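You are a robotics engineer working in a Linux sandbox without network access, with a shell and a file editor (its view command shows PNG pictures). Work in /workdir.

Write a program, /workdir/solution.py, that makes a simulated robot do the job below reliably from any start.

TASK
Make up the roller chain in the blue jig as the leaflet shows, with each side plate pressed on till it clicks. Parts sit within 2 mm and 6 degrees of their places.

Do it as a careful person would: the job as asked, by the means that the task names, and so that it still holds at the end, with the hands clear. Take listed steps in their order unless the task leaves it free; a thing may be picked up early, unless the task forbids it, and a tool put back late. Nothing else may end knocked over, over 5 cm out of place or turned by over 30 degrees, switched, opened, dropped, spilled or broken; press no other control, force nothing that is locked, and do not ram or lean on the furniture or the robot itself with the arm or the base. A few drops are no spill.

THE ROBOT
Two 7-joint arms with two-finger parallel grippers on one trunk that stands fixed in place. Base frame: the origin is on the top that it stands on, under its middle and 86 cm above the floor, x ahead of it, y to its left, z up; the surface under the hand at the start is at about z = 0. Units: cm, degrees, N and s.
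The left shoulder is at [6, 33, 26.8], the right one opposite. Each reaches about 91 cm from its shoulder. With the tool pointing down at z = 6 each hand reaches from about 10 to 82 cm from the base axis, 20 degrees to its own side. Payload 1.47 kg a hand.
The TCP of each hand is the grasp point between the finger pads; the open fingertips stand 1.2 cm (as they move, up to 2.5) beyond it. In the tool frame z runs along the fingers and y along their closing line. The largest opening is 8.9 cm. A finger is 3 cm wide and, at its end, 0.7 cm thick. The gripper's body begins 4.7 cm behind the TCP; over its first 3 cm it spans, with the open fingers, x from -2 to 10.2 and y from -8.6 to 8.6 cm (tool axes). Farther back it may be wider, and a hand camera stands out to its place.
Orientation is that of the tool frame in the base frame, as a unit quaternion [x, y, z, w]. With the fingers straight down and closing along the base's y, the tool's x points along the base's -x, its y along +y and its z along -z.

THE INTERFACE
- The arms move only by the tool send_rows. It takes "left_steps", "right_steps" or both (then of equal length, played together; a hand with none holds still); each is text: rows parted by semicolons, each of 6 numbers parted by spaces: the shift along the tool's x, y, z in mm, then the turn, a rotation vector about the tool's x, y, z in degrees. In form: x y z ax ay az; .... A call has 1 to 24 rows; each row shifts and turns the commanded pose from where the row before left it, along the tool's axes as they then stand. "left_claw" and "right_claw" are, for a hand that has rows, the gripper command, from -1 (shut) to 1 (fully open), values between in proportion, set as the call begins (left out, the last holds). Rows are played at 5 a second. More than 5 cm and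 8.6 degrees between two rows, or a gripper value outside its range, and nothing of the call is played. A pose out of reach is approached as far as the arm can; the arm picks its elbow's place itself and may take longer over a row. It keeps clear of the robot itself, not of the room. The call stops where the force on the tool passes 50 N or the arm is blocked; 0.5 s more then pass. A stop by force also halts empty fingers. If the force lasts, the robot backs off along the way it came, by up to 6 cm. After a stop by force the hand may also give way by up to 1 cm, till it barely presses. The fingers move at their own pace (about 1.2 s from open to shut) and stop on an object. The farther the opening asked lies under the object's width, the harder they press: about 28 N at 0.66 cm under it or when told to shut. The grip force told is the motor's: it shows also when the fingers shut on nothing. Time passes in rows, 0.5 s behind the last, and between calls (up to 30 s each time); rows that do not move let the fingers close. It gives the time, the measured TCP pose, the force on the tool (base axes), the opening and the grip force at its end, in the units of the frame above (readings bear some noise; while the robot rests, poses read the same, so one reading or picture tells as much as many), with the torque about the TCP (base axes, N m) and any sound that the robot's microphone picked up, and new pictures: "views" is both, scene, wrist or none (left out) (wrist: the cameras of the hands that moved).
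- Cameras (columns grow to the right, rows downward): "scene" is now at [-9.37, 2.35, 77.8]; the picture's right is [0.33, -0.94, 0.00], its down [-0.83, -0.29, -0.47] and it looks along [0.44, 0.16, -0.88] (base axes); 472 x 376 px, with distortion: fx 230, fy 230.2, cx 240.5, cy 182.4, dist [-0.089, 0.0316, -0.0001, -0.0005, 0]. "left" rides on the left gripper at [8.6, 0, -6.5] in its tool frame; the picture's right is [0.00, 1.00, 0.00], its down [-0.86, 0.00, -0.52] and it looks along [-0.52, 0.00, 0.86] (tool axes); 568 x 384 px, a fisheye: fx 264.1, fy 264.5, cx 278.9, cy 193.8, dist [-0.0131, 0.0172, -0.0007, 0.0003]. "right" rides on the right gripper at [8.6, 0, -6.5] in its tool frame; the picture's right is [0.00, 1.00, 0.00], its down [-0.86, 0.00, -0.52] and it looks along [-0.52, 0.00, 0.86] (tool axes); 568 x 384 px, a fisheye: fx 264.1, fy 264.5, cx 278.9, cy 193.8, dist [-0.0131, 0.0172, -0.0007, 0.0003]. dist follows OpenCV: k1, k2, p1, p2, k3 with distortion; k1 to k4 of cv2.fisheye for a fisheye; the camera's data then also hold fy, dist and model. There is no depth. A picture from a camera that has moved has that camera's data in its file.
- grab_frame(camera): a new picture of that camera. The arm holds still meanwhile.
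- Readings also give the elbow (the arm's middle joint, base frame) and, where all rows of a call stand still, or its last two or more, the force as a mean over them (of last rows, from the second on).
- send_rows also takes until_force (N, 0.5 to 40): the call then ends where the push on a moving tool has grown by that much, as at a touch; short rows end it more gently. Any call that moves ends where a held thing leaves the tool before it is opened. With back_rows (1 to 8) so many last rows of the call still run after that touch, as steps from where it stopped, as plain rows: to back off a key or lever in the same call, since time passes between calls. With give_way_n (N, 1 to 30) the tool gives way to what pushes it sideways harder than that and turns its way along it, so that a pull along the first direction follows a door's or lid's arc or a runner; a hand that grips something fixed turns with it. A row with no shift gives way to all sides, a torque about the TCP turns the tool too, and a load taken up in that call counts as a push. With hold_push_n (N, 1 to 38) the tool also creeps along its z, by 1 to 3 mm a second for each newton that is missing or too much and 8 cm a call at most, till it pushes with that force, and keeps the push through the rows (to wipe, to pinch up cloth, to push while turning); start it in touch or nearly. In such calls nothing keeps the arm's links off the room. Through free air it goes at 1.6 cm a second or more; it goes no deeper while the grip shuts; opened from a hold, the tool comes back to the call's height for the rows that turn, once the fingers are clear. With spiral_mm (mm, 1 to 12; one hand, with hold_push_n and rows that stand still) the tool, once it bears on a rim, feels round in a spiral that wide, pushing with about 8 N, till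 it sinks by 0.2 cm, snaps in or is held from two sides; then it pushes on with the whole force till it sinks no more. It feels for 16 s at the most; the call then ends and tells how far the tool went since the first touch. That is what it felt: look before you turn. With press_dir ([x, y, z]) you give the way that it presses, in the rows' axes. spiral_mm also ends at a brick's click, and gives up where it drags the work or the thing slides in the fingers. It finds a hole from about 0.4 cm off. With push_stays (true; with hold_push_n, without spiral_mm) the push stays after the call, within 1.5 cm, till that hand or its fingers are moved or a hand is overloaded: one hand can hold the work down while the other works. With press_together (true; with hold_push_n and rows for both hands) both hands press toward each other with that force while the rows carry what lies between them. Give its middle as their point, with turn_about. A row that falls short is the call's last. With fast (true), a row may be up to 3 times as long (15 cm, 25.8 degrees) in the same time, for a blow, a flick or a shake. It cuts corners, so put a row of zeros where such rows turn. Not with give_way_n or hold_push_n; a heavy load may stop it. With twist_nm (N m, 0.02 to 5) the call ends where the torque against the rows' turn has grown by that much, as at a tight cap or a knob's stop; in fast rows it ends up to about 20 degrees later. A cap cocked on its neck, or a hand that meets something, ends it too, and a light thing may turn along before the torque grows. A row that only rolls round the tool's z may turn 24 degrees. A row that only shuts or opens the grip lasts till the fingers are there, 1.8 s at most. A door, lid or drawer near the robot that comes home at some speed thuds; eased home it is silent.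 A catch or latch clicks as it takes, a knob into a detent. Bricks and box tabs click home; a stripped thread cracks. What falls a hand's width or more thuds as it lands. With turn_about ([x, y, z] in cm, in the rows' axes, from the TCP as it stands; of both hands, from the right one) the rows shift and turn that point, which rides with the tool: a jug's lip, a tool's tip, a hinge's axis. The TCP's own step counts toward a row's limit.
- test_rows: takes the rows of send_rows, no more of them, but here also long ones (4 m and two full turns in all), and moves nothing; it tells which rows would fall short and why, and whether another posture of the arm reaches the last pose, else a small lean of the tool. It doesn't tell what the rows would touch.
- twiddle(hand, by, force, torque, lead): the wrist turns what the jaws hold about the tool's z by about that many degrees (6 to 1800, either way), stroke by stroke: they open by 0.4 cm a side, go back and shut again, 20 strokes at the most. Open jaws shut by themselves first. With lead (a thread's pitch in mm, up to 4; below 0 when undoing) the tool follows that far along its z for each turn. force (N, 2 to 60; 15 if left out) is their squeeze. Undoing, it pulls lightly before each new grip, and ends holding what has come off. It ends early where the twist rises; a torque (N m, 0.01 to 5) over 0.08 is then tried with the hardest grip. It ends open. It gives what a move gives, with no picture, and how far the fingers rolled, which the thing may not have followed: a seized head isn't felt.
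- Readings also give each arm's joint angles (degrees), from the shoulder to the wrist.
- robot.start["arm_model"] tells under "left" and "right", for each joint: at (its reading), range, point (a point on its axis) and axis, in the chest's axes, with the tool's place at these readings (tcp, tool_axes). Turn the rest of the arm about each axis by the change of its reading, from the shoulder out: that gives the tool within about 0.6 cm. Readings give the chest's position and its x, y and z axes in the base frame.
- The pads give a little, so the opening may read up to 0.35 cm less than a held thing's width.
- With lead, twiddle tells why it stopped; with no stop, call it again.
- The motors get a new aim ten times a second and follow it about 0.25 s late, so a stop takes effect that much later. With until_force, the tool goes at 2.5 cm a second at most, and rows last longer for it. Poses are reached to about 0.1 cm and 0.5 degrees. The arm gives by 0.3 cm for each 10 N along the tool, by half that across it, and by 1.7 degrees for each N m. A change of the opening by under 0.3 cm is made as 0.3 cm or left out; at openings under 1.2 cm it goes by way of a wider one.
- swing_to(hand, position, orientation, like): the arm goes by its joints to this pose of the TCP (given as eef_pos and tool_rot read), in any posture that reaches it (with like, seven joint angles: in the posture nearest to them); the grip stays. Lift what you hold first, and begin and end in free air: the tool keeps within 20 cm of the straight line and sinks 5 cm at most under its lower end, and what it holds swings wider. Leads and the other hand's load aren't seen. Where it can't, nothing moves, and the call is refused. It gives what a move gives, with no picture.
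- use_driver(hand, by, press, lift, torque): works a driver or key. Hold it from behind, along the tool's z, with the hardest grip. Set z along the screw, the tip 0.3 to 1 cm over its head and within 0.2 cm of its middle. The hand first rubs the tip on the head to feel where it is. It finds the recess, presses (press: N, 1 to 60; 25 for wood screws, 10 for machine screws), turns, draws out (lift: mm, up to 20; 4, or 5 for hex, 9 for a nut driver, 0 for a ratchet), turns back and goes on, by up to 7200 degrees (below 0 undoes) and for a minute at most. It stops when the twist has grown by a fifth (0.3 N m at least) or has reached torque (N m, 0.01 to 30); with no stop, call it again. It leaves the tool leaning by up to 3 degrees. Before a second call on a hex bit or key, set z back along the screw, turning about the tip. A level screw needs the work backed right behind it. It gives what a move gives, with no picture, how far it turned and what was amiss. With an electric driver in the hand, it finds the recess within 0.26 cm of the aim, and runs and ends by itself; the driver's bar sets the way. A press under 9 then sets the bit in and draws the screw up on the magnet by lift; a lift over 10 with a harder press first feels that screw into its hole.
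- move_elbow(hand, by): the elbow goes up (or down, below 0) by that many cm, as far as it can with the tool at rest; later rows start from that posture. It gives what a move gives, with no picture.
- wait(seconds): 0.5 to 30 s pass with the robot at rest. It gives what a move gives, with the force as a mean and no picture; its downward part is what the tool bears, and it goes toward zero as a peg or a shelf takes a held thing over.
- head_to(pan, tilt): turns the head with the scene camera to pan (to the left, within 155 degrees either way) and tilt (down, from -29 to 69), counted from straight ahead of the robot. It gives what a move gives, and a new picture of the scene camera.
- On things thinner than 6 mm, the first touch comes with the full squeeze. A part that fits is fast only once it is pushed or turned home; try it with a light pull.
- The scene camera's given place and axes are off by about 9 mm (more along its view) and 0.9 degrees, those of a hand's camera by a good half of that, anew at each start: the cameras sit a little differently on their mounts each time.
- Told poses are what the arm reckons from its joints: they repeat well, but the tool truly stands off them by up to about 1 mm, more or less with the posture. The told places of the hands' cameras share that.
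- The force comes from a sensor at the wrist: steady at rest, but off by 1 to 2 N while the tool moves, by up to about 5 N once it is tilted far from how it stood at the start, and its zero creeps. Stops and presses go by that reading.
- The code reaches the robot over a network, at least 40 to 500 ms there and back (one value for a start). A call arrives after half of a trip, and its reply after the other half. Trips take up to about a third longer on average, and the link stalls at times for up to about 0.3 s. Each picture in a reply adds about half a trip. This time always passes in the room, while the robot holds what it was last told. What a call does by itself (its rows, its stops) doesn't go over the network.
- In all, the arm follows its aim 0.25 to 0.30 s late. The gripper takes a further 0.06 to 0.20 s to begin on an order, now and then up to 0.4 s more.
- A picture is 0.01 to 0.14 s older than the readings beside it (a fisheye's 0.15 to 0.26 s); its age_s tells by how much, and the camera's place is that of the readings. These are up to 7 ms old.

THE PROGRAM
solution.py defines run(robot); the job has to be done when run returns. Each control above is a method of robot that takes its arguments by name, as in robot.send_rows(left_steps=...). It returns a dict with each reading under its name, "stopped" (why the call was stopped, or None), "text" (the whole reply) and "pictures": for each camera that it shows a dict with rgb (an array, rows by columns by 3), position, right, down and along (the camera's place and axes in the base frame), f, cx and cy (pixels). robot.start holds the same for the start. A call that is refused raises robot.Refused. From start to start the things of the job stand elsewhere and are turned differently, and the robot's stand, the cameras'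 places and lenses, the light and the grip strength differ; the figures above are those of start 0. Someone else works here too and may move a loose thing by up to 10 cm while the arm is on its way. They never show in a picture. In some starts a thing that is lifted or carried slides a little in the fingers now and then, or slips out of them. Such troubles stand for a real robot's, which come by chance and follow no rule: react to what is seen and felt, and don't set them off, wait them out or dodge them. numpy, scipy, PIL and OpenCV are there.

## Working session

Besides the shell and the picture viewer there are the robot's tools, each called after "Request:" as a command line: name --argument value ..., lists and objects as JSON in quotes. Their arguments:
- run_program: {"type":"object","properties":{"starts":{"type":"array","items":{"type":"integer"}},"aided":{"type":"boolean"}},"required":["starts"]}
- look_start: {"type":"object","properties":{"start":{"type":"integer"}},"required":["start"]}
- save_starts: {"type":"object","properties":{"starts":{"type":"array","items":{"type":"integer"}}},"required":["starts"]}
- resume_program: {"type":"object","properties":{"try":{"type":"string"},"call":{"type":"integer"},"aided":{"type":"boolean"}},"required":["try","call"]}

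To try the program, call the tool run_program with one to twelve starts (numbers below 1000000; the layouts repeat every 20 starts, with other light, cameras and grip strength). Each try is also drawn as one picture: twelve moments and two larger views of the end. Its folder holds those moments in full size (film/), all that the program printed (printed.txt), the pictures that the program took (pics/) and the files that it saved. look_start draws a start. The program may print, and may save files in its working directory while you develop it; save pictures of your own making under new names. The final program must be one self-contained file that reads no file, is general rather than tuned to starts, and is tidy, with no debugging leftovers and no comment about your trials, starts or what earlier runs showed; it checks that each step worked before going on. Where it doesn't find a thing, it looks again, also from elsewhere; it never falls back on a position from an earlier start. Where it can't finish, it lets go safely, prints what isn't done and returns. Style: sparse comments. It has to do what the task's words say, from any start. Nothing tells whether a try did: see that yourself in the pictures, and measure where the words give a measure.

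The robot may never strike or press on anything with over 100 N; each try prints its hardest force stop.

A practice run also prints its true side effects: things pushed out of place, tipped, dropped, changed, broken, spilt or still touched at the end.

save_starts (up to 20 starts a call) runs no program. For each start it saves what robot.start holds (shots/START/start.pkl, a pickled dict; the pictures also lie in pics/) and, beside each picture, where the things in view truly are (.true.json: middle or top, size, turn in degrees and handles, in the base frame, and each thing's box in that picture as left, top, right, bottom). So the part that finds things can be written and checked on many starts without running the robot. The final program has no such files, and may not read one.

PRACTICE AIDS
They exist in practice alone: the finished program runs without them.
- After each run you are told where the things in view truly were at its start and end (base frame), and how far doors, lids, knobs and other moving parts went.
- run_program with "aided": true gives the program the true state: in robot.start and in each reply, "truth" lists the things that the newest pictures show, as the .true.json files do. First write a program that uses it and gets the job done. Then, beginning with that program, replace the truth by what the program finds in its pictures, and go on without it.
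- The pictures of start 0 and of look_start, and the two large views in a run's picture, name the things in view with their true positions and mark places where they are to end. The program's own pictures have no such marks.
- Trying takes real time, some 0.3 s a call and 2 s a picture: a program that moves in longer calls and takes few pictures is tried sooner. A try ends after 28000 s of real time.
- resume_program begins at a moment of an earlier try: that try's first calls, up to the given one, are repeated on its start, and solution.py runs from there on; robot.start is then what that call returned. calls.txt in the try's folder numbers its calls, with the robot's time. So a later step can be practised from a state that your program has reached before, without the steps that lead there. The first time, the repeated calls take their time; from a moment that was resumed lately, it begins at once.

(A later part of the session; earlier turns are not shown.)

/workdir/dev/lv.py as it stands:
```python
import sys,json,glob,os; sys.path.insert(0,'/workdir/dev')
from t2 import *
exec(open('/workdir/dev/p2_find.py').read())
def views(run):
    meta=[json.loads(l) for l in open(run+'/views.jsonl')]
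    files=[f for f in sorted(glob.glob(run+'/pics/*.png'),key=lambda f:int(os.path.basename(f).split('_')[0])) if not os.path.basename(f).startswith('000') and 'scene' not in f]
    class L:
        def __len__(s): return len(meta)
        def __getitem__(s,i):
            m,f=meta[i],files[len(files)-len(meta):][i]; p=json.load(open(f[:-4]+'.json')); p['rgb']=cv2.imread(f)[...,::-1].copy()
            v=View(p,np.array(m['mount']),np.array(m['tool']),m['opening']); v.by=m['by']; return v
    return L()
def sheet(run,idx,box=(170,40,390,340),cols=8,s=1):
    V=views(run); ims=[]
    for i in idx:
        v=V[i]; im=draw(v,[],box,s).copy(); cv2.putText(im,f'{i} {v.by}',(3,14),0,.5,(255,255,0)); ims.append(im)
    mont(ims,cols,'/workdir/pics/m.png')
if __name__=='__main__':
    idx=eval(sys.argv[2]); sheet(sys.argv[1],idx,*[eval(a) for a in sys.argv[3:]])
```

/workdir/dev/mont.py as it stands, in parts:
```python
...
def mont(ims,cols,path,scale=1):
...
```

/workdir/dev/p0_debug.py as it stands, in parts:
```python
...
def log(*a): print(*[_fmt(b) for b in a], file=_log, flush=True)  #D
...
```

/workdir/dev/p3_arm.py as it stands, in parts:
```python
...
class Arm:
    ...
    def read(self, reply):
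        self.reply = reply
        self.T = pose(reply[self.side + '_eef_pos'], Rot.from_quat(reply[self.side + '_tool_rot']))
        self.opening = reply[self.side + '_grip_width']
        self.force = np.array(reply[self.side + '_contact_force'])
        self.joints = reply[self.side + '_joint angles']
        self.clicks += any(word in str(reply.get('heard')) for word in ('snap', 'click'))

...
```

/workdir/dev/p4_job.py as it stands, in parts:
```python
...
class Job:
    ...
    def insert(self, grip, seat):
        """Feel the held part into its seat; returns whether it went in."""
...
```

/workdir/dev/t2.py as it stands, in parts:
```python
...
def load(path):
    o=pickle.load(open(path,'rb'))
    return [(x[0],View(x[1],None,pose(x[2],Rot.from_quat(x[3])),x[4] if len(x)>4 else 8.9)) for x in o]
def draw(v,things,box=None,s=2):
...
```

```bash
cd /workdir && grep -vE "out of reach.*row 1$|ELBOW" runs/009_start7/log.txt | tail -32 | cut -c1-260; echo ======; grep -vE "out of reach.*row 1$|ELBOW" runs/009_start8/log.txt | tail -36 | cut -c1-260
```

```text
  view 7 t=41.3 survey left w 8.90 q 11 -41 -29 156 -21 62 -90
  view 8 t=46.9 survey left w 8.90 q 30 -33 -5 155 -3 57 -62
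  view 9 t=52.4 survey left w 8.90 q 40 -5 11 132 1 53 -39
SURVEY [p [38.8, 41.1] 93 0 0.70] [p [24.8, 41.1] 93 0 0.83] [p [31.8, 42.3] 84 0 0.80] [s [23.6, 29.4] 89 0 0.98] [s [23.9, 12.5] 90 0 0.94] [s [23.6, 21.4] 89 0 0.93] [r [41.3, 0.9] 87 0 0.86] [r [23.3, -1.1] 85 0 0.89] [r [35.3, -1.1] 95 0 0.87] [r [29.3, 0
  view 10 t=60.8 pick left w 2.27 q 10 -13 -33 150 -11 41 -100
  view 11 t=64.1 pick left w 2.27 q 13 -14 -28 153 -10 38 -92
part pin link [38.88 40.96 3.15 0.00 0.00 -85.90] [38.88 40.98 3.06 0.00 0.00 -85.37] 0.73 0.65
  view 12 t=69.7 survey left w 8.90 q 6 -39 -24 157 -17 61 -93
  view 13 t=74.8 survey left w 8.90 q 25 -32 0 155 0 57 -65
  view 14 t=81.0 survey left w 8.90 q 34 -6 16 132 2 53 -40
SURVEY [p [38.8, 41.1] 93 0 0.74] [p [24.8, 41.1] 93 0 0.86] [p [31.9, 42.3] 84 0 0.81] [s [23.6, 29.4] 90 0 0.98] [s [23.9, 12.4] 90 0 0.94] [s [23.6, 21.3] 89 0 0.93] [r [41.3, 0.9] 87 0 0.86] [r [23.4, -1.1] 84 0 0.88] [r [35.4, -1.0] 95 0 0.90] [r [29.3, 0
  view 15 t=89.4 pick left w 2.27 q 5 -13 -28 151 -9 40 -100
  view 16 t=92.7 pick left w 2.27 q 8 -13 -23 153 -8 39 -93
part pin link [38.86 40.93 3.15 0.00 0.00 -86.09] [38.87 40.96 3.08 0.00 0.00 -85.73] 0.75 0.65
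  view 17 t=98.4 survey left w 8.90 q 3 -38 -21 157 -15 60 -96
  view 18 t=103.7 survey left w 8.90 q 21 -33 3 155 1 57 -66
  view 19 t=108.9 survey left w 8.90 q 30 -5 20 131 3 53 -41
SURVEY [p [24.8, 41.1] 93 0 0.82] [p [38.9, 41.1] 93 0 0.69] [p [31.9, 42.3] 84 0 0.85] [s [23.6, 29.5] 89 0 0.98] [s [23.9, 12.4] 90 0 0.93] [s [23.5, 21.3] 89 0 0.93] [r [41.4, 0.9] 86 0 0.87] [r [23.4, -1.1] 84 0 0.87] [r [35.4, -1.0] 95 0 0.92] [r [29.4, 0
  view 20 t=116.6 pick left w 2.27 q 2 -12 -25 150 -7 40 -103
  view 21 t=119.8 pick left w 2.27 q 5 -13 -19 154 -7 38 -93
part pin link [38.93 40.96 3.15 0.00 0.00 -85.90] [38.96 41.00 3.03 0.00 0.00 -85.59] 0.74 0.60
  view 22 t=124.8 survey left w 8.90 q 0 -37 -18 157 -13 60 -97
  view 23 t=131.0 survey left w 8.90 q 19 -33 5 155 3 57 -68
  view 24 t=136.2 survey left w 8.90 q 27 -5 23 131 2 53 -40
SURVEY [p [39.0, 41.2] 94 0 0.75] [p [24.8, 41.1] 93 0 0.85] [p [31.8, 42.3] 84 0 0.85] [s [23.6, 29.5] 90 0 0.99] [s [23.9, 12.5] 90 0 0.94] [s [23.5, 21.4] 89 0 0.92] [r [41.3, 1.0] 86 0 0.89] [r [23.3, -1.1] 85 0 0.89] [r [35.4, -1.0] 94 0 0.91] [r [29.3, 1
  view 25 t=144.7 pick left w 2.27 q 0 -12 -22 150 -6 41 -102
  view 26 t=147.9 pick left w 2.27 q 3 -12 -17 153 -5 38 -95
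part pin link [38.96 40.95 3.15 0.00 0.00 -86.15] [38.96 40.96 3.09 0.00 0.00 -85.96] 0.74 0.63
  view 27 t=153.1 survey left w 8.90 q -1 -38 -16 157 -11 59 -98
  view 28 t=159.2 survey left w 8.90 q 17 -33 7 155 4 57 -69
  view 29 t=164.8 survey left w 8.90 q 24 -6 25 131 3 53 -40
SURVEY [p [38.9, 41.1] 92 0 0.77] [p [24.8, 41.1] 93 0 0.85] [p [31.9, 42.3] 84 0 0.84] [s [23.6, 29.5] 90 0 0.98] [s [23.9, 12.5] 90 0 0.93] [s [23.5, 21.4] 89 0 0.91] [r [41.3, 0.9] 87 0 0.87] [r [23.3, -1.1] 85 0 0.88] [r [35.3, -1.0] 94 0 0.89] [r [29.3, 0
======
  view 75 t=493.1 pick right w 3.59 q 69 26 6 103 -3 50 -11
part side plate [20.80 26.02 4.04 0.00 0.00 90.15] [20.81 25.98 3.94 0.00 0.00 90.05] 0.95 0.95
  NOTE t=494.3 move [20.41 21.91 10.20] right hand out of reach, approached as far as the arm can: row 1 (row 1: the arm would meet the other arm; short by 0.3 cm and 0.0 degrees)
  view 76 t=498.5 survey right w 8.88 q 56 0 2 126 0 54 -31
  view 77 t=501.8 survey right w 8.88 q 66 35 3 75 -2 69 -20
  view 78 t=504.6 survey right w 8.88 q 70 38 4 70 -3 70 -14
SURVEY [s [20.5, 25.6] 90 0 0.95] [s [20.8, 34.5] 90 0 0.99]
  NOTE t=506.6 move [23.75 28.25 16.96] right hand out of reach, approached as far as the arm can: row 1 (row 1: the arm would meet the other arm; short by 1.3 cm and 0.0 degrees)
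  view 79 t=507.8 pick right w 3.51 q 70 35 4 76 -3 67 -13
  NOTE t=509.8 move [21.26 26.03 11.04] right hand out of reach, approached as far as the arm can: row 4 (row 4: the arm would meet the other arm; short by 1.6 cm and 0.0 degrees)
  view 80 t=511.0 pick right w 3.51 q 72 33 3 90 -2 56 -13
part side plate [20.72 25.53 3.24 0.00 0.00 90.51] [20.81 25.94 3.90 0.00 0.00 89.97] 0.88 0.88
  NOTE t=512.3 move [21.22 25.96 10.99] right hand out of reach, approached as far as the arm can: row 2 (row 2: the arm would meet the other arm; short by 0.4 cm and 0.0 degrees)
  view 81 t=516.9 survey right w 8.88 q 58 0 0 126 0 54 -31
  view 82 t=520.6 survey right w 8.88 q 66 35 2 75 -1 68 -20
  view 83 t=523.4 survey right w 8.88 q 71 38 3 70 -2 70 -14
SURVEY [s [20.5, 25.6] 90 0 0.96] [s [20.8, 34.5] 90 0 0.99]
  NOTE t=525.4 move [23.77 28.31 16.95] right hand out of reach, approached as far as the arm can: row 1 (row 1: the arm would meet the other arm; short by 1.5 cm and 0.0 degrees)
  view 84 t=526.5 pick right w 3.48 q 71 36 3 76 -2 67 -15
  NOTE t=528.6 move [21.25 26.08 11.23] right hand out of reach, approached as far as the arm can: row 4 (row 4: the arm would meet the other arm; short by 1.7 cm and 0.0 degrees)
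  view 85 t=529.7 pick right w 3.48 q 73 33 2 90 -1 56 -13
part side plate [20.68 25.54 3.24 0.00 0.00 90.90] [20.81 25.99 3.97 0.00 0.00 90.11] 0.87 0.86
  NOTE t=531.2 move [21.26 26.06 11.00] right hand out of reach, approached as far as the arm can: row 2 (row 2: the arm would meet the other arm; short by 0.4 cm and 0.0 degrees)
  view 86 t=535.2 survey right w 8.88 q 72 39 2 70 -1 71 -15
  view 87 t=538.1 survey right w 8.88 q 66 35 2 75 -1 68 -20
  view 88 t=542.1 survey right w 8.88 q 57 -1 0 126 0 54 -31
SURVEY [s [20.8, 34.5] 90 0 0.98] [s [20.5, 25.6] 90 0 0.95]
  view 89 t=545.6 pick right w 3.48 q 71 24 4 105 -2 49 -14
  NOTE t=547.1 move [20.69 22.48 10.27] right hand out of reach, approached as far as the arm can: row 2 (row 2: the arm would meet the other arm; short by 1.8 cm and 0.0 degrees)
  view 90 t=548.3 pick right w 3.48 q 71 27 4 101 -2 51 -13
part side plate [20.82 26.00 4.04 0.00 0.00 90.10] [20.82 25.97 3.93 0.00 0.00 90.02] 0.94 0.94
  NOTE t=549.5 move [20.70 22.46 10.28] right hand out of reach, approached as far as the arm can: row 1 (row 1: the arm would meet the other arm; short by 0.4 cm and 0.0 degrees)
  view 91 t=554.0 survey right w 8.88 q 58 -1 0 127 0 54 -31
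  view 92 t=557.8 survey right w 8.88 q 67 35 1 75 0 69 -20
  view 93 t=560.6 survey right w 8.88 q 71 38 2 70 -2 70 -14
SURVEY [s [20.5, 25.6] 90 0 0.95] [s [20.8, 34.5] 89 0 0.97]
```

```bash
cd /workdir && grep -h CALIB runs/009_*/log.txt | cut -c1-200; head -12 runs/009_start7/log.txt | cut -c1-200; echo; grep -nE "CALIB|meet the other|part side|gone|PRESS" runs/009_start8/log.txt runs/009_start15/log.txt runs/009_start0/log.txt runs/009_start13/log.txt| cut -c10-210 | awk 'NR<=50' | grep -v CALIB | cut -c1-180; python3 dev/lv.py runs/009_start7 "range(7)" "(0,0,568,384)" 4 0.8
```

```text
CALIBRATED [31.26 21.00 4.72 0.00 0.00 89.85] [0.30 -0.12 -0.22 -0.55 -0.21 -0.04] [0.99 0.98 0.94 0.93 0.94 0.85 0.99]
CALIBRATED [31.20 21.06 4.84 0.00 0.00 90.23] [0.02 0.11 0.51 0.04 0.29 -0.24] [0.97 0.96 1.00 0.99 0.96 0.83 0.93]
CALIBRATED [36.26 20.99 4.76 0.00 0.00 90.07] [-0.34 0.35 0.03 -0.51 -0.06 -0.14] [0.98 0.98 0.95 0.94 0.96 0.85 0.98]
CALIBRATED [36.30 21.04 4.79 0.00 0.00 90.17] [-0.26 -0.21 -0.70 0.07 0.35 0.30] [0.99 0.97 0.97 0.96 0.95 0.84 0.97]
CALIBRATED [36.30 21.02 4.82 0.00 0.00 89.97] [-0.32 0.25 -0.47 0.30 0.17 -0.20] [0.98 0.97 0.95 0.96 0.94 0.84 0.97]
CALIBRATED [31.23 21.02 4.82 0.00 0.00 89.99] [0.31 0.21 -0.81 -0.43 0.67 -0.13] [0.99 0.97 0.94 0.95 0.93 0.84 0.99]
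CALIBRATED [31.32 20.93 4.79 0.00 0.00 90.04] [0.08 0.15 0.06 0.04 0.34 0.32] [0.95 0.94 0.97 0.92 0.96 0.74 0.92]
CALIBRATED [36.29 21.01 4.69 0.00 0.00 90.13] [-0.20 0.09 -0.07 -0.24 0.51 -0.50] [0.98 0.98 0.96 0.95 0.94 0.84 0.98]
CALIBRATED [31.30 25.97 4.79 0.00 0.00 90.00] [0.23 0.02 -0.01 -0.21 0.49 -0.37] [0.99 0.98 0.95 0.96 0.94 0.84 0.98]
CALIBRATED [31.23 26.00 4.76 0.00 0.00 90.05] [-0.06 -0.32 -1.87 0.05 -0.44 -0.09] [0.97 0.96 0.95 0.99 0.96 0.71 0.92]
CALIBRATED [36.30 31.04 4.65 0.00 0.00 90.21] [-0.36 -0.26 -0.20 -0.33 0.35 -0.45] [0.98 0.97 0.96 0.95 0.93 0.84 0.97]
CALIBRATED [36.30 21.04 4.76 0.00 0.00 90.06] [-0.02 -0.07 -0.22 -0.43 -0.03 -0.02] [0.98 0.97 0.95 0.95 0.93 0.84 0.97]
CALIBRATED [34.37 21.00 4.65 0.00 0.00 90.18] [1.50 -0.30 0.32 -0.14 0.56 0.07] [0.98 0.98 0.92 0.95 0.93 0.25 0.26]
CALIBRATED [31.29 25.99 4.74 0.00 0.00 89.96] [-0.24 -0.07 -0.81 0.04 0.04 -0.39] [0.99 0.97 0.97 0.94 0.95 0.83 0.97]
CALIBRATED [31.30 26.06 4.74 0.00 0.00 89.91] [0.01 0.17 -0.79 0.08 -0.10 0.34] [0.96 0.97 0.99 0.99 0.97 0.74 0.91]
CALIBRATED [36.29 21.04 4.78 0.00 0.00 90.06] [-0.28 0.29 -0.14 0.48 -0.15 0.03] [0.98 0.99 0.93 0.96 0.95 0.84 0.97]
  view 0 t=14.7 calibrate left w 8.90 q 24 -27 -6 146 -3 61 -69
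  view 1 t=17.3 calibrate left w 8.90 q 23 -21 -8 157 -4 42 -71
  view 2 t=19.9 calibrate left w 8.90 q 29 -14 -1 152 0 42 -61
  view 3 t=22.4 calibrate left w 8.90 q 25 -13 4 147 -17 55 -48
  view 4 t=25.4 calibrate left w 8.90 q 33 -22 -23 160 20 38 -94
  view 5 t=29.8 calibrate left w 8.90 q 7 -20 14 154 7 45 16
  view 6 t=34.3 calibrate left w 8.90 q -7 -22 29 153 15 47 99
CALIBRATED [34.37 21.00 4.65 0.00 0.00 90.18] [1.50 -0.30 0.32 -0.14 0.56 0.07] [0.98 0.98 0.92 0.95 0.93 0.25 0.26]
  view 7 t=41.3 survey left w 8.90 q 11 -41 -29 156 -21 62 -90
  view 8 t=46.9 survey left w 8.90 q 30 -33 -5 155 -3 57 -62
  view 9 t=52.4 survey left w 8.90 q 40 -5 11 132 1 53 -39
SURVEY [p [38.8, 41.1] 93 0 0.70] [p [24.8, 41.1] 93 0 0.83] [p [31.8, 42.3] 84 0 0.80] [s [23.6, 29.4] 89 0 0.98] [s [23.9, 12.5] 90 0 0.94] [s [23.6, 21.4] 89 0 0.93] [r [41.3, 0.9] 87 0 0.86] [r [2

start8/log.txt:88:gone
start8/log.txt:153:part side plate [20.74 17.49 4.02 -0.00 -0.00 -90.04] [20.76 17.52 3.95 -0.00 -0.00 -90.22] 0.95 0.81
start8/log.txt:168:PRESS [0.08 -0.08 0.06] [-4.10 0.60 17.90] 1
start8/log.txt:184:  NOTE t=492.0 move [20.41 21.92 10.19] right hand out of reach, approached as far as the arm can: row 1 (row 1: the arm would meet the other arm; short by 1.8 c
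start8/log.txt:186:part side plate [20.80 26.02 4.04 0.00 0.00 90.15] [20.81 25.98 3.94 0.00 0.00 90.05] 0.95 0.95
start8/log.txt:187:  NOTE t=494.3 move [20.41 21.91 10.20] right hand out of reach, approached as far as the arm can: row 1 (row 1: the arm would meet the other arm; short by 0.3 c
start8/log.txt:192:  NOTE t=506.6 move [23.75 28.25 16.96] right hand out of reach, approached as far as the arm can: row 1 (row 1: the arm would meet the other arm; short by 1.3 c
start8/log.txt:194:  NOTE t=509.8 move [21.26 26.03 11.04] right hand out of reach, approached as far as the arm can: row 4 (row 4: the arm would meet the other arm; short by 1.6 c
start8/log.txt:196:part side plate [20.72 25.53 3.24 0.00 0.00 90.51] [20.81 25.94 3.90 0.00 0.00 89.97] 0.88 0.88
start8/log.txt:197:  NOTE t=512.3 move [21.22 25.96 10.99] right hand out of reach, approached as far as the arm can: row 2 (row 2: the arm would meet the other arm; short by 0.4 c
start8/log.txt:202:  NOTE t=525.4 move [23.77 28.31 16.95] right hand out of reach, approached as far as the arm can: row 1 (row 1: the arm would meet the other arm; short by 1.5 c
start8/log.txt:204:  NOTE t=528.6 move [21.25 26.08 11.23] right hand out of reach, approached as far as the arm can: row 4 (row 4: the arm would meet the other arm; short by 1.7 c
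start8/log.txt:206:part side plate [20.68 25.54 3.24 0.00 0.00 90.90] [20.81 25.99 3.97 0.00 0.00 90.11] 0.87 0.86
start8/log.txt:207:  NOTE t=531.2 move [21.26 26.06 11.00] right hand out of reach, approached as far as the arm can: row 2 (row 2: the arm would meet the other arm; short by 0.4 c
start8/log.txt:213:  NOTE t=547.1 move [20.69 22.48 10.27] right hand out of reach, approached as far as the arm can: row 2 (row 2: the arm would meet the other arm; short by 1.8 c
start8/log.txt:215:part side plate [20.82 26.00 4.04 0.00 0.00 90.10] [20.82 25.97 3.93 0.00 0.00 90.02] 0.94 0.94
start8/log.txt:216:  NOTE t=549.5 move [20.70 22.46 10.28] right hand out of reach, approached as far as the arm can: row 1 (row 1: the arm would meet the other arm; short by 0.4 c
start15/log.txt:130:part side plate [20.75 17.46 4.09 0.00 0.00 -89.94] [20.76 17.47 4.07 -0.00 -0.00 -90.03] 0.93 0.82
start15/log.txt:147:PRESS [0.04 -0.00 0.02] [-4.60 3.50 28.90] 1
start15/log.txt:162:part side plate [20.71 26.10 4.06 0.00 0.00 89.92] [20.72 26.07 4.01 0.00 0.00 90.06] 0.90 0.82
start15/log.txt:181:PRESS [0.00 0.03 0.05] [-0.80 -1.30 20.20] 1
start15/log.txt:184:part side plate [20.74 34.58 4.06 0.00 0.00 90.00] [20.74 34.56 4.02 0.00 0.00 90.04] 0.92 0.86
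start15/log.txt:203:PRESS [0.06 0.02 0.02] [-1.20 -3.10 26.30] 1
start0/log.txt:138:part side plate [20.74 12.49 4.02 -0.00 -0.00 -90.12] [20.76 12.52 3.94 -0.00 -0.00 -90.19] 0.94 0.82
start0/log.txt:153:PRESS [0.03 -0.05 0.08] [-4.50 2.10 19.70] 1
start0/log.txt:166:part side plate [20.73 21.01 4.14 0.00 0.00 89.88] [20.72 20.99 4.07 0.00 0.00 89.87] 0.94 0.86
start0/log.txt:181:PRESS [0.00 0.09 -0.03] [-1.30 -3.70 21.40] 1
start0/log.txt:184:part side plate [20.73 29.54 4.14 0.00 0.00 89.97] [20.73 29.52 4.06 0.00 0.00 89.97] 0.96 0.87
start0/log.txt:199:PRESS [-0.06 -0.04 -0.01] [-1.60 -4.20 17.50] 1
start13/log.txt:176:part side plate [20.72 12.50 4.13 0.00 0.00 -89.98] [20.73 12.56 4.01 0.00 0.00 -89.91] 0.94 0.86
start13/log.txt:191:PRESS [0.08 0.01 0.01] [-4.00 2.20 20.50] 1
start13/log.txt:206:part side plate [20.74 21.03 4.09 0.00 0.00 89.94] [20.74 21.02 4.07 0.00 0.00 89.86] 0.89 0.80
start13/log.txt:221:PRESS [0.08 0.02 0.02] [-1.30 -3.20 29.40] 1
start13/log.txt:224:part side plate [20.75 29.52 4.08 0.00 0.00 89.93] [20.75 29.50 3.99 0.00 0.00 89.83] 0.91 0.84
start13/log.txt:241:PRESS [0.04 -0.05 0.03] [-1.20 -2.80 21.50] 1Traceback (most recent call last):
  File "/workdir/dev/lv.py", line 19, in <module>
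    idx=eval(sys.argv[2]); sheet(sys.argv[1],idx,*[eval(a) for a in sys.argv[3:]])
                           ~~~~~^^^^^^^^^^^^^^^^^^^^^^^^^^^^^^^^^^^^^^^^^^^^^^^^^^
  File "/workdir/dev/lv.py", line 16, in sheet
    v=V[i]; im=draw(v,[],box,s).copy(); cv2.putText(im,f'{i} {v.by}',(3,14),0,.5,(255,255,0)); ims.append(im)
               ~~~~^^^^^^^^^^^^
  File "/workdir/dev/t2.py", line 14, in draw
    if box: im=im[box[1]*s:box[3]*s,box[0]*s:box[2]*s]
               ~~^^^^^^^^^^^^^^^^^^^^^^^^^^^^^^^^^^^^^
TypeError: slice indices must be integers or None or have an __index__ method
```

View /workdir/pics/m.png

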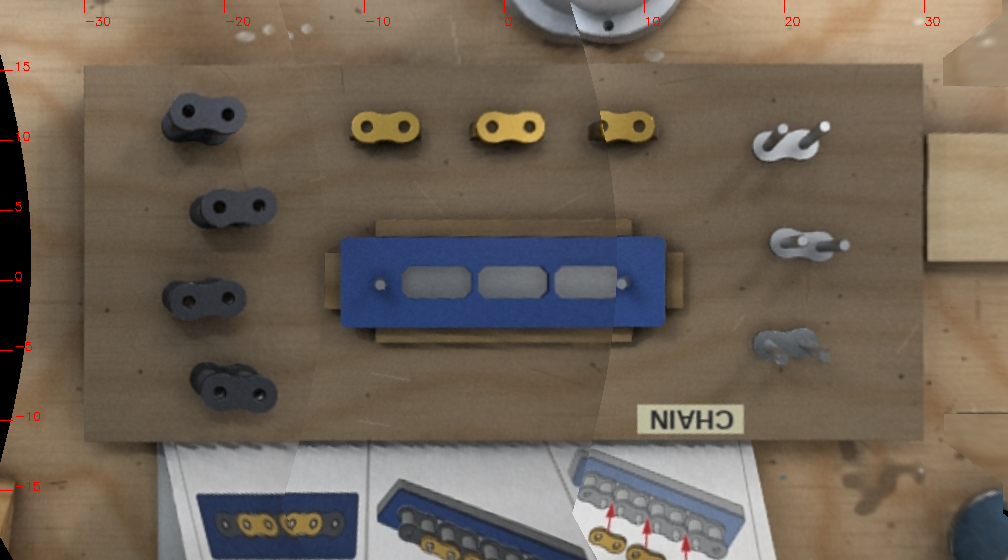

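```bash
cd /workdir && ls runs/009_start8 runs/009_start8/film; for r in 8 15 0 13; do echo == $r; grep -nE "view .* left|ELBOW|right" runs/009_start$r/log.txt | grep -B4 -m1 "calibrate right" | cut -c1-170; done; python3 - <<'E'
import pickle
d=pickle.load(open('shots/0/start.pkl','rb'))
for k,v in d['arm_model']['left'].items(): print(k,v)
E
```

```text
runs/009_start8:
calls.txt
film
film.png
log.txt
pics
printed.txt
solution.py
views.jsonl

runs/009_start8/film:
00_0s.png
01_22s.png
02_50s.png
03_81s.png
04_110s.png
05_140s.png
06_176s.png
07_228s.png
08_285s.png
09_376s.png
10_465s.png
11_561s.png
== 8
154:  view 63 t=410.8 pick left w 2.00 q 23 -40 33 177 32 41 -64
156:  view 64 t=416.3 place left w 2.00 q 2 -32 15 166 12 45 -83
158:  view 65 t=419.5 place left w 2.00 q 6 -28 21 163 14 43 -75
164:  view 66 t=431.6 place left w 5.99 q 4 -31 17 165 12 46 -79
169:  view 67 t=458.7 calibrate right w 8.88 q 41 36 36 74 -21 75 -12
== 15
133:  view 55 t=394.4 place left w 2.00 q 58 -43 -47 164 -38 54 -45
135:  view 56 t=397.5 place left w 2.00 q 68 -35 -45 161 -33 50 -38
141:  view 57 t=410.6 place left w 5.99 q 61 -40 -45 163 -35 53 -42
144:ELBOW [43.90 -33.30 -26.60 165.00 -19.70 47.20 -55.30]
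148:  view 58 t=444.2 calibrate right w 8.88 q 44 34 31 75 -18 74 -13
== 0
139:  view 54 t=380.3 pick left w 1.99 q 41 -24 15 171 12 33 -44
141:  view 55 t=385.3 place left w 1.99 q 25 -27 0 164 0 43 -64
143:  view 56 t=389.0 place left w 1.99 q 29 -21 5 159 3 41 -57
149:  view 57 t=401.5 place left w 6.01 q 27 -25 2 162 1 43 -62
154:  view 58 t=430.5 calibrate right w 8.89 q 38 24 32 90 -13 69 -17
== 13
177:  view 71 t=423.7 pick left w 2.00 q 40 -25 16 171 13 33 -45
179:  view 72 t=428.2 place left w 2.00 q 25 -27 0 164 0 43 -64
181:  view 73 t=430.6 place left w 2.00 q 29 -21 5 159 2 41 -57
187:  view 74 t=441.7 place left w 5.99 q 27 -25 2 161 1 43 -61
192:  view 75 t=466.4 calibrate right w 8.87 q 35 25 36 90 -15 69 -15
at [-35.61, -21.0, 3.89, 116.24, 1.41, 84.74, 147.89]
range [[-175.0, 175.0], [-116.0, 118.0], [-175.0, 175.0], [-3.0, 181.0], [-175.0, 175.0], [-95.0, 178.0], [-175.0, 175.0]]
point [[6.0, 33.0, 0.0], [6.0, 33.0, 0.0], [-2.53, 26.89, 27.36], [1.65, 29.45, 29.24], [31.24, 47.79, 33.8], [31.24, 47.79, 33.8], [37.68, 51.83, 24.09]]
axis [[0.0, 0.0, -1.0], [-0.5823, 0.813, 0.0], [0.2913, 0.2086, -0.9336], [-0.5294, 0.848, 0.0243], [-0.8435, -0.5292, 0.0921], [-0.5315, 0.8471, -0.0002], [0.0002, 0.0004, 1.0]]
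slides [False, False, False, False, False, False, False]
tcp [37.68, 51.82, 9.11]
tool_axes [[-1.0, 0.0, 0.0002], [0.0, 1.0, -0.0004], [-0.0002, -0.0004, -1.0]]
```

View /workdir/runs/009_start8/film.png

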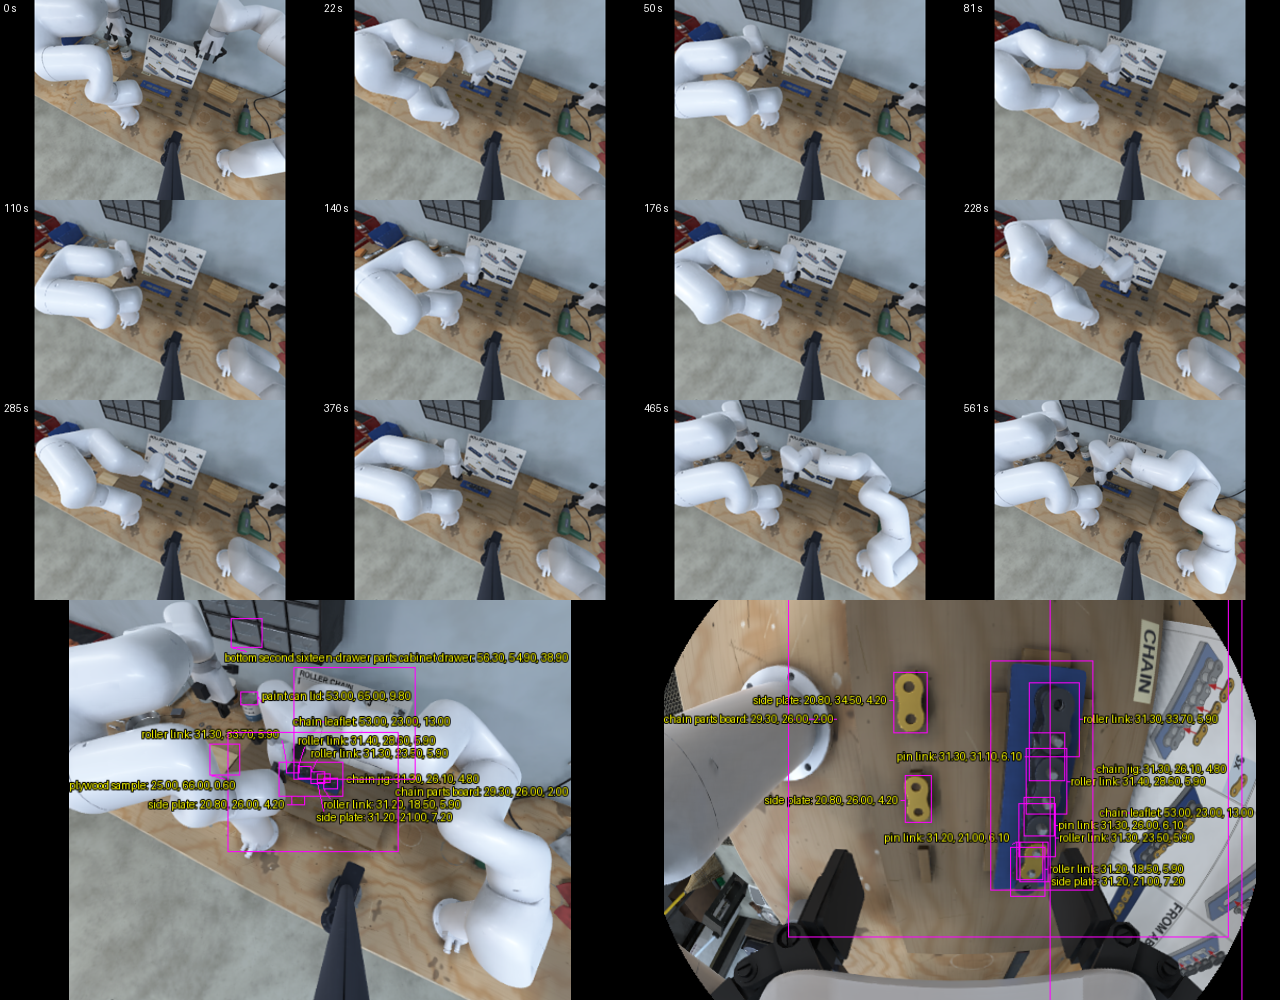

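```bash
cd /workdir && grep -B9 -A8 "passed its limit" runs/009_start10/log.txt | grep -v "view\|ELBOW" | cut -c1-330; for r in runs/009_*; do grep -H -B4 -A2 "^SLID" $r/log.txt | grep -E "view|held|SET" | sed 's/runs.009_//;s/.log.txt//' | cut -c1-120; done; python3 - <<'E'
import glob,re,numpy as np
np.set_printoptions(precision=2,suppress=True,linewidth=150)
D={}
for r in glob.glob('runs/009_*'):
    L=open(r+'/log.txt').read().split('\n')
    for i,l in enumerate(L):
        if l.startswith('held') and not L[i+1].startswith(('  view','SLID','  NOTE')):
            D.setdefault(l.split()[1],[]).append([float(a) for a in re.findall(r'-?\d+\.\d+',l)])
for k,v in D.items():
    v=np.array(v); print(k,len(v)); print(np.percentile(v,[0,10,50,90,100],axis=0)[:,[0,1,2,3,5,7]]); print(np.sort(v[:,2])[-6:],np.sort(v[:,1]/v[:,0])[:5])
E
```

```text
held r 0.80 0.76 px 0.11 [-0.03 -0.00 -0.02 0.00 0.15 -0.01]
held r 0.80 0.76 px 0.08 [-0.02 0.00 -0.01 0.00 0.11 -0.01]
jig [-0.02 -0.07 -0.02 -0.04 -0.01 0.22] [0.60 0.62]
aim [-2.52 -0.00 0.00 0.00 0.00 0.47] 2.56
lined up [0.03 -0.01 3.06] 0.01
INSERT roller link 0 0 [0.03 -0.05 -2.84] [-0.20 -0.60 -0.60]
lined up [0.02 -0.01 3.10] 0.01
  NOTE t=273.9 descend [36.32 18.38 7.41] stops so far: 1, the hardest at 50 N | stopped in row 5 (left hand): the force on the tool passed its limit at 50 N (the readings are from after the stop); the commanded pose is now the measured one
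INSERT roller link 0 0 [-0.04 -0.01 0.06] [-0.40 -0.40 -0.80]
  NOTE t=275.1 grip [36.32 18.37 7.40] stops so far: 1, the hardest at 50 N
  NOTE t=276.4 move [36.34 18.31 11.28] stops so far: 1, the hardest at 50 N
  NOTE t=277.7 move [36.24 21.27 11.25] stops so far: 1, the hardest at 50 N
placed r [-2.56 -0.09 -0.06 -0.00 0.00 -179.82] 0.78
  NOTE t=281.0 move [36.81 3.97 10.50] stops so far: 1, the hardest at 50 N
start11-  view 44 t=336.8 place left w 2.38 q 12 -19 5 156 2 42 -74
start11-held r 0.88 0.47 px 1.53 [0.06 0.01 -0.15 -0.00 -2.68 -0.11]
start11-  view 45 t=340.9 place left w 2.38 q 15 -15 10 153 3 41 -67
start11-held r 0.88 0.47 px 1.53 [0.05 0.01 -0.15 0.00 -2.66 -0.09]
start11-SET DOWN [-2.00 -8.00 -1.50 -0.05 -0.14 180.00] 0.18
start11-  view 46 t=354.1 pick left w 3.86 q 8 -3 4 143 0 40 -77
start11-  view 61 t=470.2 place left w 2.38 q 3 -22 -4 159 -3 42 -89
start11-held r 0.88 0.18 px 1.44 [-0.05 -0.01 0.10 -0.00 0.57 0.05]
start11-  view 62 t=474.0 place left w 2.38 q 7 -22 0 158 0 43 -82
start11-held r 0.88 0.23 px 0.93 [0.12 -0.01 0.19 -0.00 1.04 -0.02]
start11-SET DOWN [8.00 -8.00 -1.50 -0.07 0.20 -180.00] 1.13
start11-  view 63 t=485.1 pick left w 3.94 q 4 -4 -5 144 0 40 -91
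start12-  view 56 t=420.4 place left w 2.35 q 8 -22 -9 159 -5 43 -86
start12-held r 0.81 0.43 px 1.77 [0.12 -0.00 -0.13 0.00 -3.73 -0.05]
start12-  view 57 t=423.4 place left w 2.35 q 12 -22 -4 159 -2 42 -80
start12-held r 0.81 0.45 px 1.77 [0.12 0.00 -0.13 0.00 -3.71 -0.03]
start12-SET DOWN [8.00 -8.00 -1.50 -0.06 0.04 -180.00] 0.20
start12-  view 58 t=434.7 pick left w 3.89 q 9 -5 -10 145 -1 40 -89
start13-  view 20 t=111.1 place left w 0.79 q 15 -29 10 163 7 45 -70
start13-held p 0.62 0.66 px 1.26 [0.35 -0.02 0.22 0.00 -1.56 0.01]
start13-  view 21 t=113.4 place left w 0.79 q 18 -23 16 158 9 44 -63
start13-held p 0.62 0.66 px 1.28 [0.37 -0.01 0.26 0.00 -1.14 -0.03]
start13-SET DOWN [-5.00 -8.00 -1.50 0.00 0.00 180.00] -0.02
start13-  view 22 t=123.7 pick left w 2.29 q 11 -11 9 150 2 41 -72
start13-  view 49 t=291.2 place left w 2.36 q 52 -36 -35 164 -26 49 -49
start13-held r 0.82 0.18 px 1.02 [0.11 -0.00 0.19 -0.00 1.54 0.05]
start13-  view 50 t=293.3 place left w 2.36 q 60 -29 -33 160 -22 47 -43
start13-held r 0.82 0.20 px 1.80 [-0.21 0.00 0.06 -0.00 5.09 0.10]
start5-  view 61 t=450.2 place left w 2.00 q 23 -20 -11 158 -5 41 -72
start5-held s 0.86 0.32 px 1.92 [0.17 -0.00 0.15 -0.01 4.03 0.12]
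start5-  view 62 t=453.2 place left w 2.00 q 27 -16 -6 155 -2 40 -65
start5-held s 0.86 0.29 px 1.89 [0.15 -0.01 0.10 -0.01 3.95 0.15]
start5-SET DOWN [0.00 -8.00 -1.50 -0.05 -0.02 180.00] 0.57
start5-  view 63 t=463.5 pick left w 3.60 q 22 -3 -12 143 -1 39 -79
start8-  view 47 t=309.5 place left w 2.41 q -15 -35 15 168 12 47 -100
start8-held r 0.85 0.50 px 1.54 [0.06 0.01 -0.15 0.00 -3.33 -0.04]
start8-  view 48 t=312.7 place left w 2.41 q -9 -35 21 167 16 47 -92
start8-held r 0.85 0.50 px 1.51 [0.06 0.00 -0.15 0.00 -3.24 -0.03]
start8-SET DOWN [3.00 -8.00 -1.50 0.00 -0.00 -180.00] 0.19
start8-  view 49 t=323.6 pick left w 3.89 q -17 -15 16 154 6 40 -97
p 33
[[ 0.59  0.58  0.05 -0.04 -0.04 -0.17]
 [ 0.61  0.63  0.06 -0.03 -0.02 -0.13]
 [ 0.67  0.68  0.13 -0.01 -0.01  0.08]
 [ 0.72  0.74  0.28  0.    0.02  0.28]
 [ 0.84  0.84  0.31  0.02  0.03  0.4 ]]
[0.24 0.25 0.29 0.29 0.31 0.31] [0.93 0.94 0.94 0.95 0.95]
r 44
[[ 0.76  0.74  0.02 -0.06 -0.05 -0.03]
 [ 0.79  0.74  0.06 -0.04 -0.03  0.01]
 [ 0.84  0.78  0.1  -0.02 -0.02  0.12]
 [ 0.86  0.82  0.13 -0.    0.    0.2 ]
 [ 0.89  0.83  0.23  0.01  0.    0.41]]
[0.12 0.14 0.16 0.18 0.19 0.23] [0.87 0.88 0.88 0.88 0.89]
s 31
[[ 0.74  0.59  0.03 -0.05 -0.05 -1.  ]
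 [ 0.81  0.74  0.05 -0.03 -0.04 -0.41]
 [ 0.88  0.85  0.1   0.    0.    0.14]
 [ 0.91  0.89  0.18  0.03  0.02  0.47]
 [ 0.92  0.91  0.38  0.04  0.04  0.73]]
[0.16 0.18 0.18 0.19 0.2  0.38] [0.8  0.85 0.86 0.89 0.9 ]
```

```bash
cd /workdir && cat > dev/ms.py <<'E'
import sys; sys.path.insert(0,'/workdir/dev')
from lv import *
box=eval(sys.argv[1]); s=int(sys.argv[2]); cols=int(sys.argv[3]); ims=[]
for a in sys.argv[4:]:
    r,idx=a.split(':'); V=views(glob.glob('/workdir/runs/'+r)[0])
    for i in eval(idx+','):
        v=V[i]; im=draw(v,[],box,s).copy(); cv2.putText(im,f'{r[-7:]} {i} {v.by}',(3,14),0,.5,(255,255,0)); ims.append(im)
mont(ims,cols,'/workdir/pics/m.png')
E
rm -f pics/m.png; python3 dev/ms.py "(200,130,360,340)" 2 5 009_start11:60,61 009_start13:48,49,19,20 009_start5:60,61,63,64; grep -A12 DROPPED runs/009_start1[123]/log.txt | grep -E "SURVEY" | cut -c1-330; grep -B6 -A3 DROPPED runs/009_start1[123]/log.txt | grep -E "part|view" | cut -c10-150
```

```text
runs/009_start11/log.txt-SURVEY [r [43.1, 0.5] 97 0 0.89] [r [25.3, -1.0] 84 0 0.88] [r [37.3, -1.0] 94 0 0.90] [s [25.4, 13.4] 90 0 0.93] [s [25.4, 21.4] 89 0 0.94] [s [25.4, 29.4] 90 0 0.95]
runs/009_start12/log.txt-SURVEY [r [25.3, -1.0] 84 0 0.87] [r [37.0, -1.3] 89 0 0.91] [s [25.4, 12.5] 89 0 0.92] [s [25.4, 21.4] 89 0 0.94] [s [25.4, 29.4] 89 0 0.98]
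runs/009_start12/log.txt-SURVEY [s [25.4, 29.3] 88 0 0.95]
runs/009_start13/log.txt-SURVEY [p [34.4, 35.7] 92 0 0.78] [p [28.7, 42.2] 84 0 0.87] [p [21.7, 41.0] 92 0 0.86] [s [20.3, 29.4] 89 0 0.98] [s [20.4, 12.5] 89 0 0.94] [s [20.4, 21.4] 89 0 0.96] [r [20.3, -1.0] 84 0 0.87] [r [38.2, 1.0] 86 0 0.88] [r [32.2, -1.0] 94 0 0.92] [r [26.2, 1.0] 91 0 0.92]
start11/log.txt-  view 34 t=277.3 pick left w 3.86 q 14 9 21 128 -4 43 -54
start11/log.txt-  view 35 t=281.5 pick left w 3.86 q 19 15 22 122 -8 43 -46
start11/log.txt-part roller link [43.32 1.02 3.29 -0.00 -0.00 -93.09] [43.31 1.04 3.27 -0.00 -0.00 -92.86] 0.85 0.89
start11/log.txt-  view 36 t=289.6 pick left w 2.38 q 20 19 20 123 -11 38 -44
start11/log.txt-  view 37 t=294.9 work left w 0.00 q 15 8 22 128 -4 44 -51
start11/log.txt-  view 38 t=301.0 survey left w 8.85 q 21 -3 28 129 2 54 -42
start11/log.txt-  view 39 t=307.1 survey left w 8.85 q 13 -29 8 152 5 56 -71
start12/log.txt-  view 40 t=317.4 pick left w 3.89 q 23 2 19 136 -1 41 -41
start12/log.txt-  view 41 t=320.9 pick left w 3.89 q 26 10 21 128 -5 41 -33
start12/log.txt-part roller link [37.29 -0.97 3.33 0.00 0.00 -84.79] [37.30 -0.95 3.28 0.00 0.00 -84.81] 0.93 0.89
start12/log.txt-  view 42 t=328.0 pick left w 2.35 q 27 15 20 129 -8 36 -31
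start12/log.txt-  view 43 t=332.2 work left w 0.00 q 23 3 20 134 -1 42 -41
start12/log.txt-  view 44 t=337.4 survey left w 8.88 q 25 -3 23 129 1 53 -41
start12/log.txt-  view 45 t=342.8 survey left w 8.88 q 17 -29 5 152 3 56 -69
start12/log.txt-  view 76 t=609.5 pick left w 3.59 q 12 -56 -22 178 -22 57 -79
start12/log.txt-  view 77 t=612.8 pick left w 3.59 q 21 -51 -15 178 -15 53 -68
start12/log.txt-part side plate [25.79 29.49 4.13 0.00 0.00 -89.94] [25.79 29.51 4.09 0.00 0.00 -89.94] 0.94 0.80
start12/log.txt-  view 78 t=620.0 pick left w 2.00 q 20 -42 -17 180 -17 41 -68
start12/log.txt-  view 79 t=623.6 work left w 0.00 q 21 -46 -16 179 -17 46 -68
start12/log.txt-  view 80 t=629.8 survey left w 8.88 q 15 -37 -31 154 -21 60 -89
start13/log.txt-  view 10 t=62.4 pick left w 2.32 q -3 -19 -21 156 -10 42 -102
start13/log.txt-  view 11 t=65.3 pick left w 2.32 q 0 -19 -15 159 -8 39 -94
start13/log.txt-part pin link [35.68 40.98 3.32 0.00 0.00 -86.18] [35.70 40.99 3.29 0.00 0.00 -86.10] 0.80 0.80
start13/log.txt-  view 12 t=71.2 pick left w 0.79 q 0 -13 -17 161 -7 31 -96
start13/log.txt-  view 13 t=75.4 work left w 0.00 q 8 -29 -4 163 -3 46 -80
start13/log.txt-  view 14 t=80.1 survey left w 8.87 q -3 -46 -17 161 -13 63 -98
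start13/log.txt-  view 15 t=85.3 survey left w 8.87 q 17 -41 9 160 7 61 -69
```

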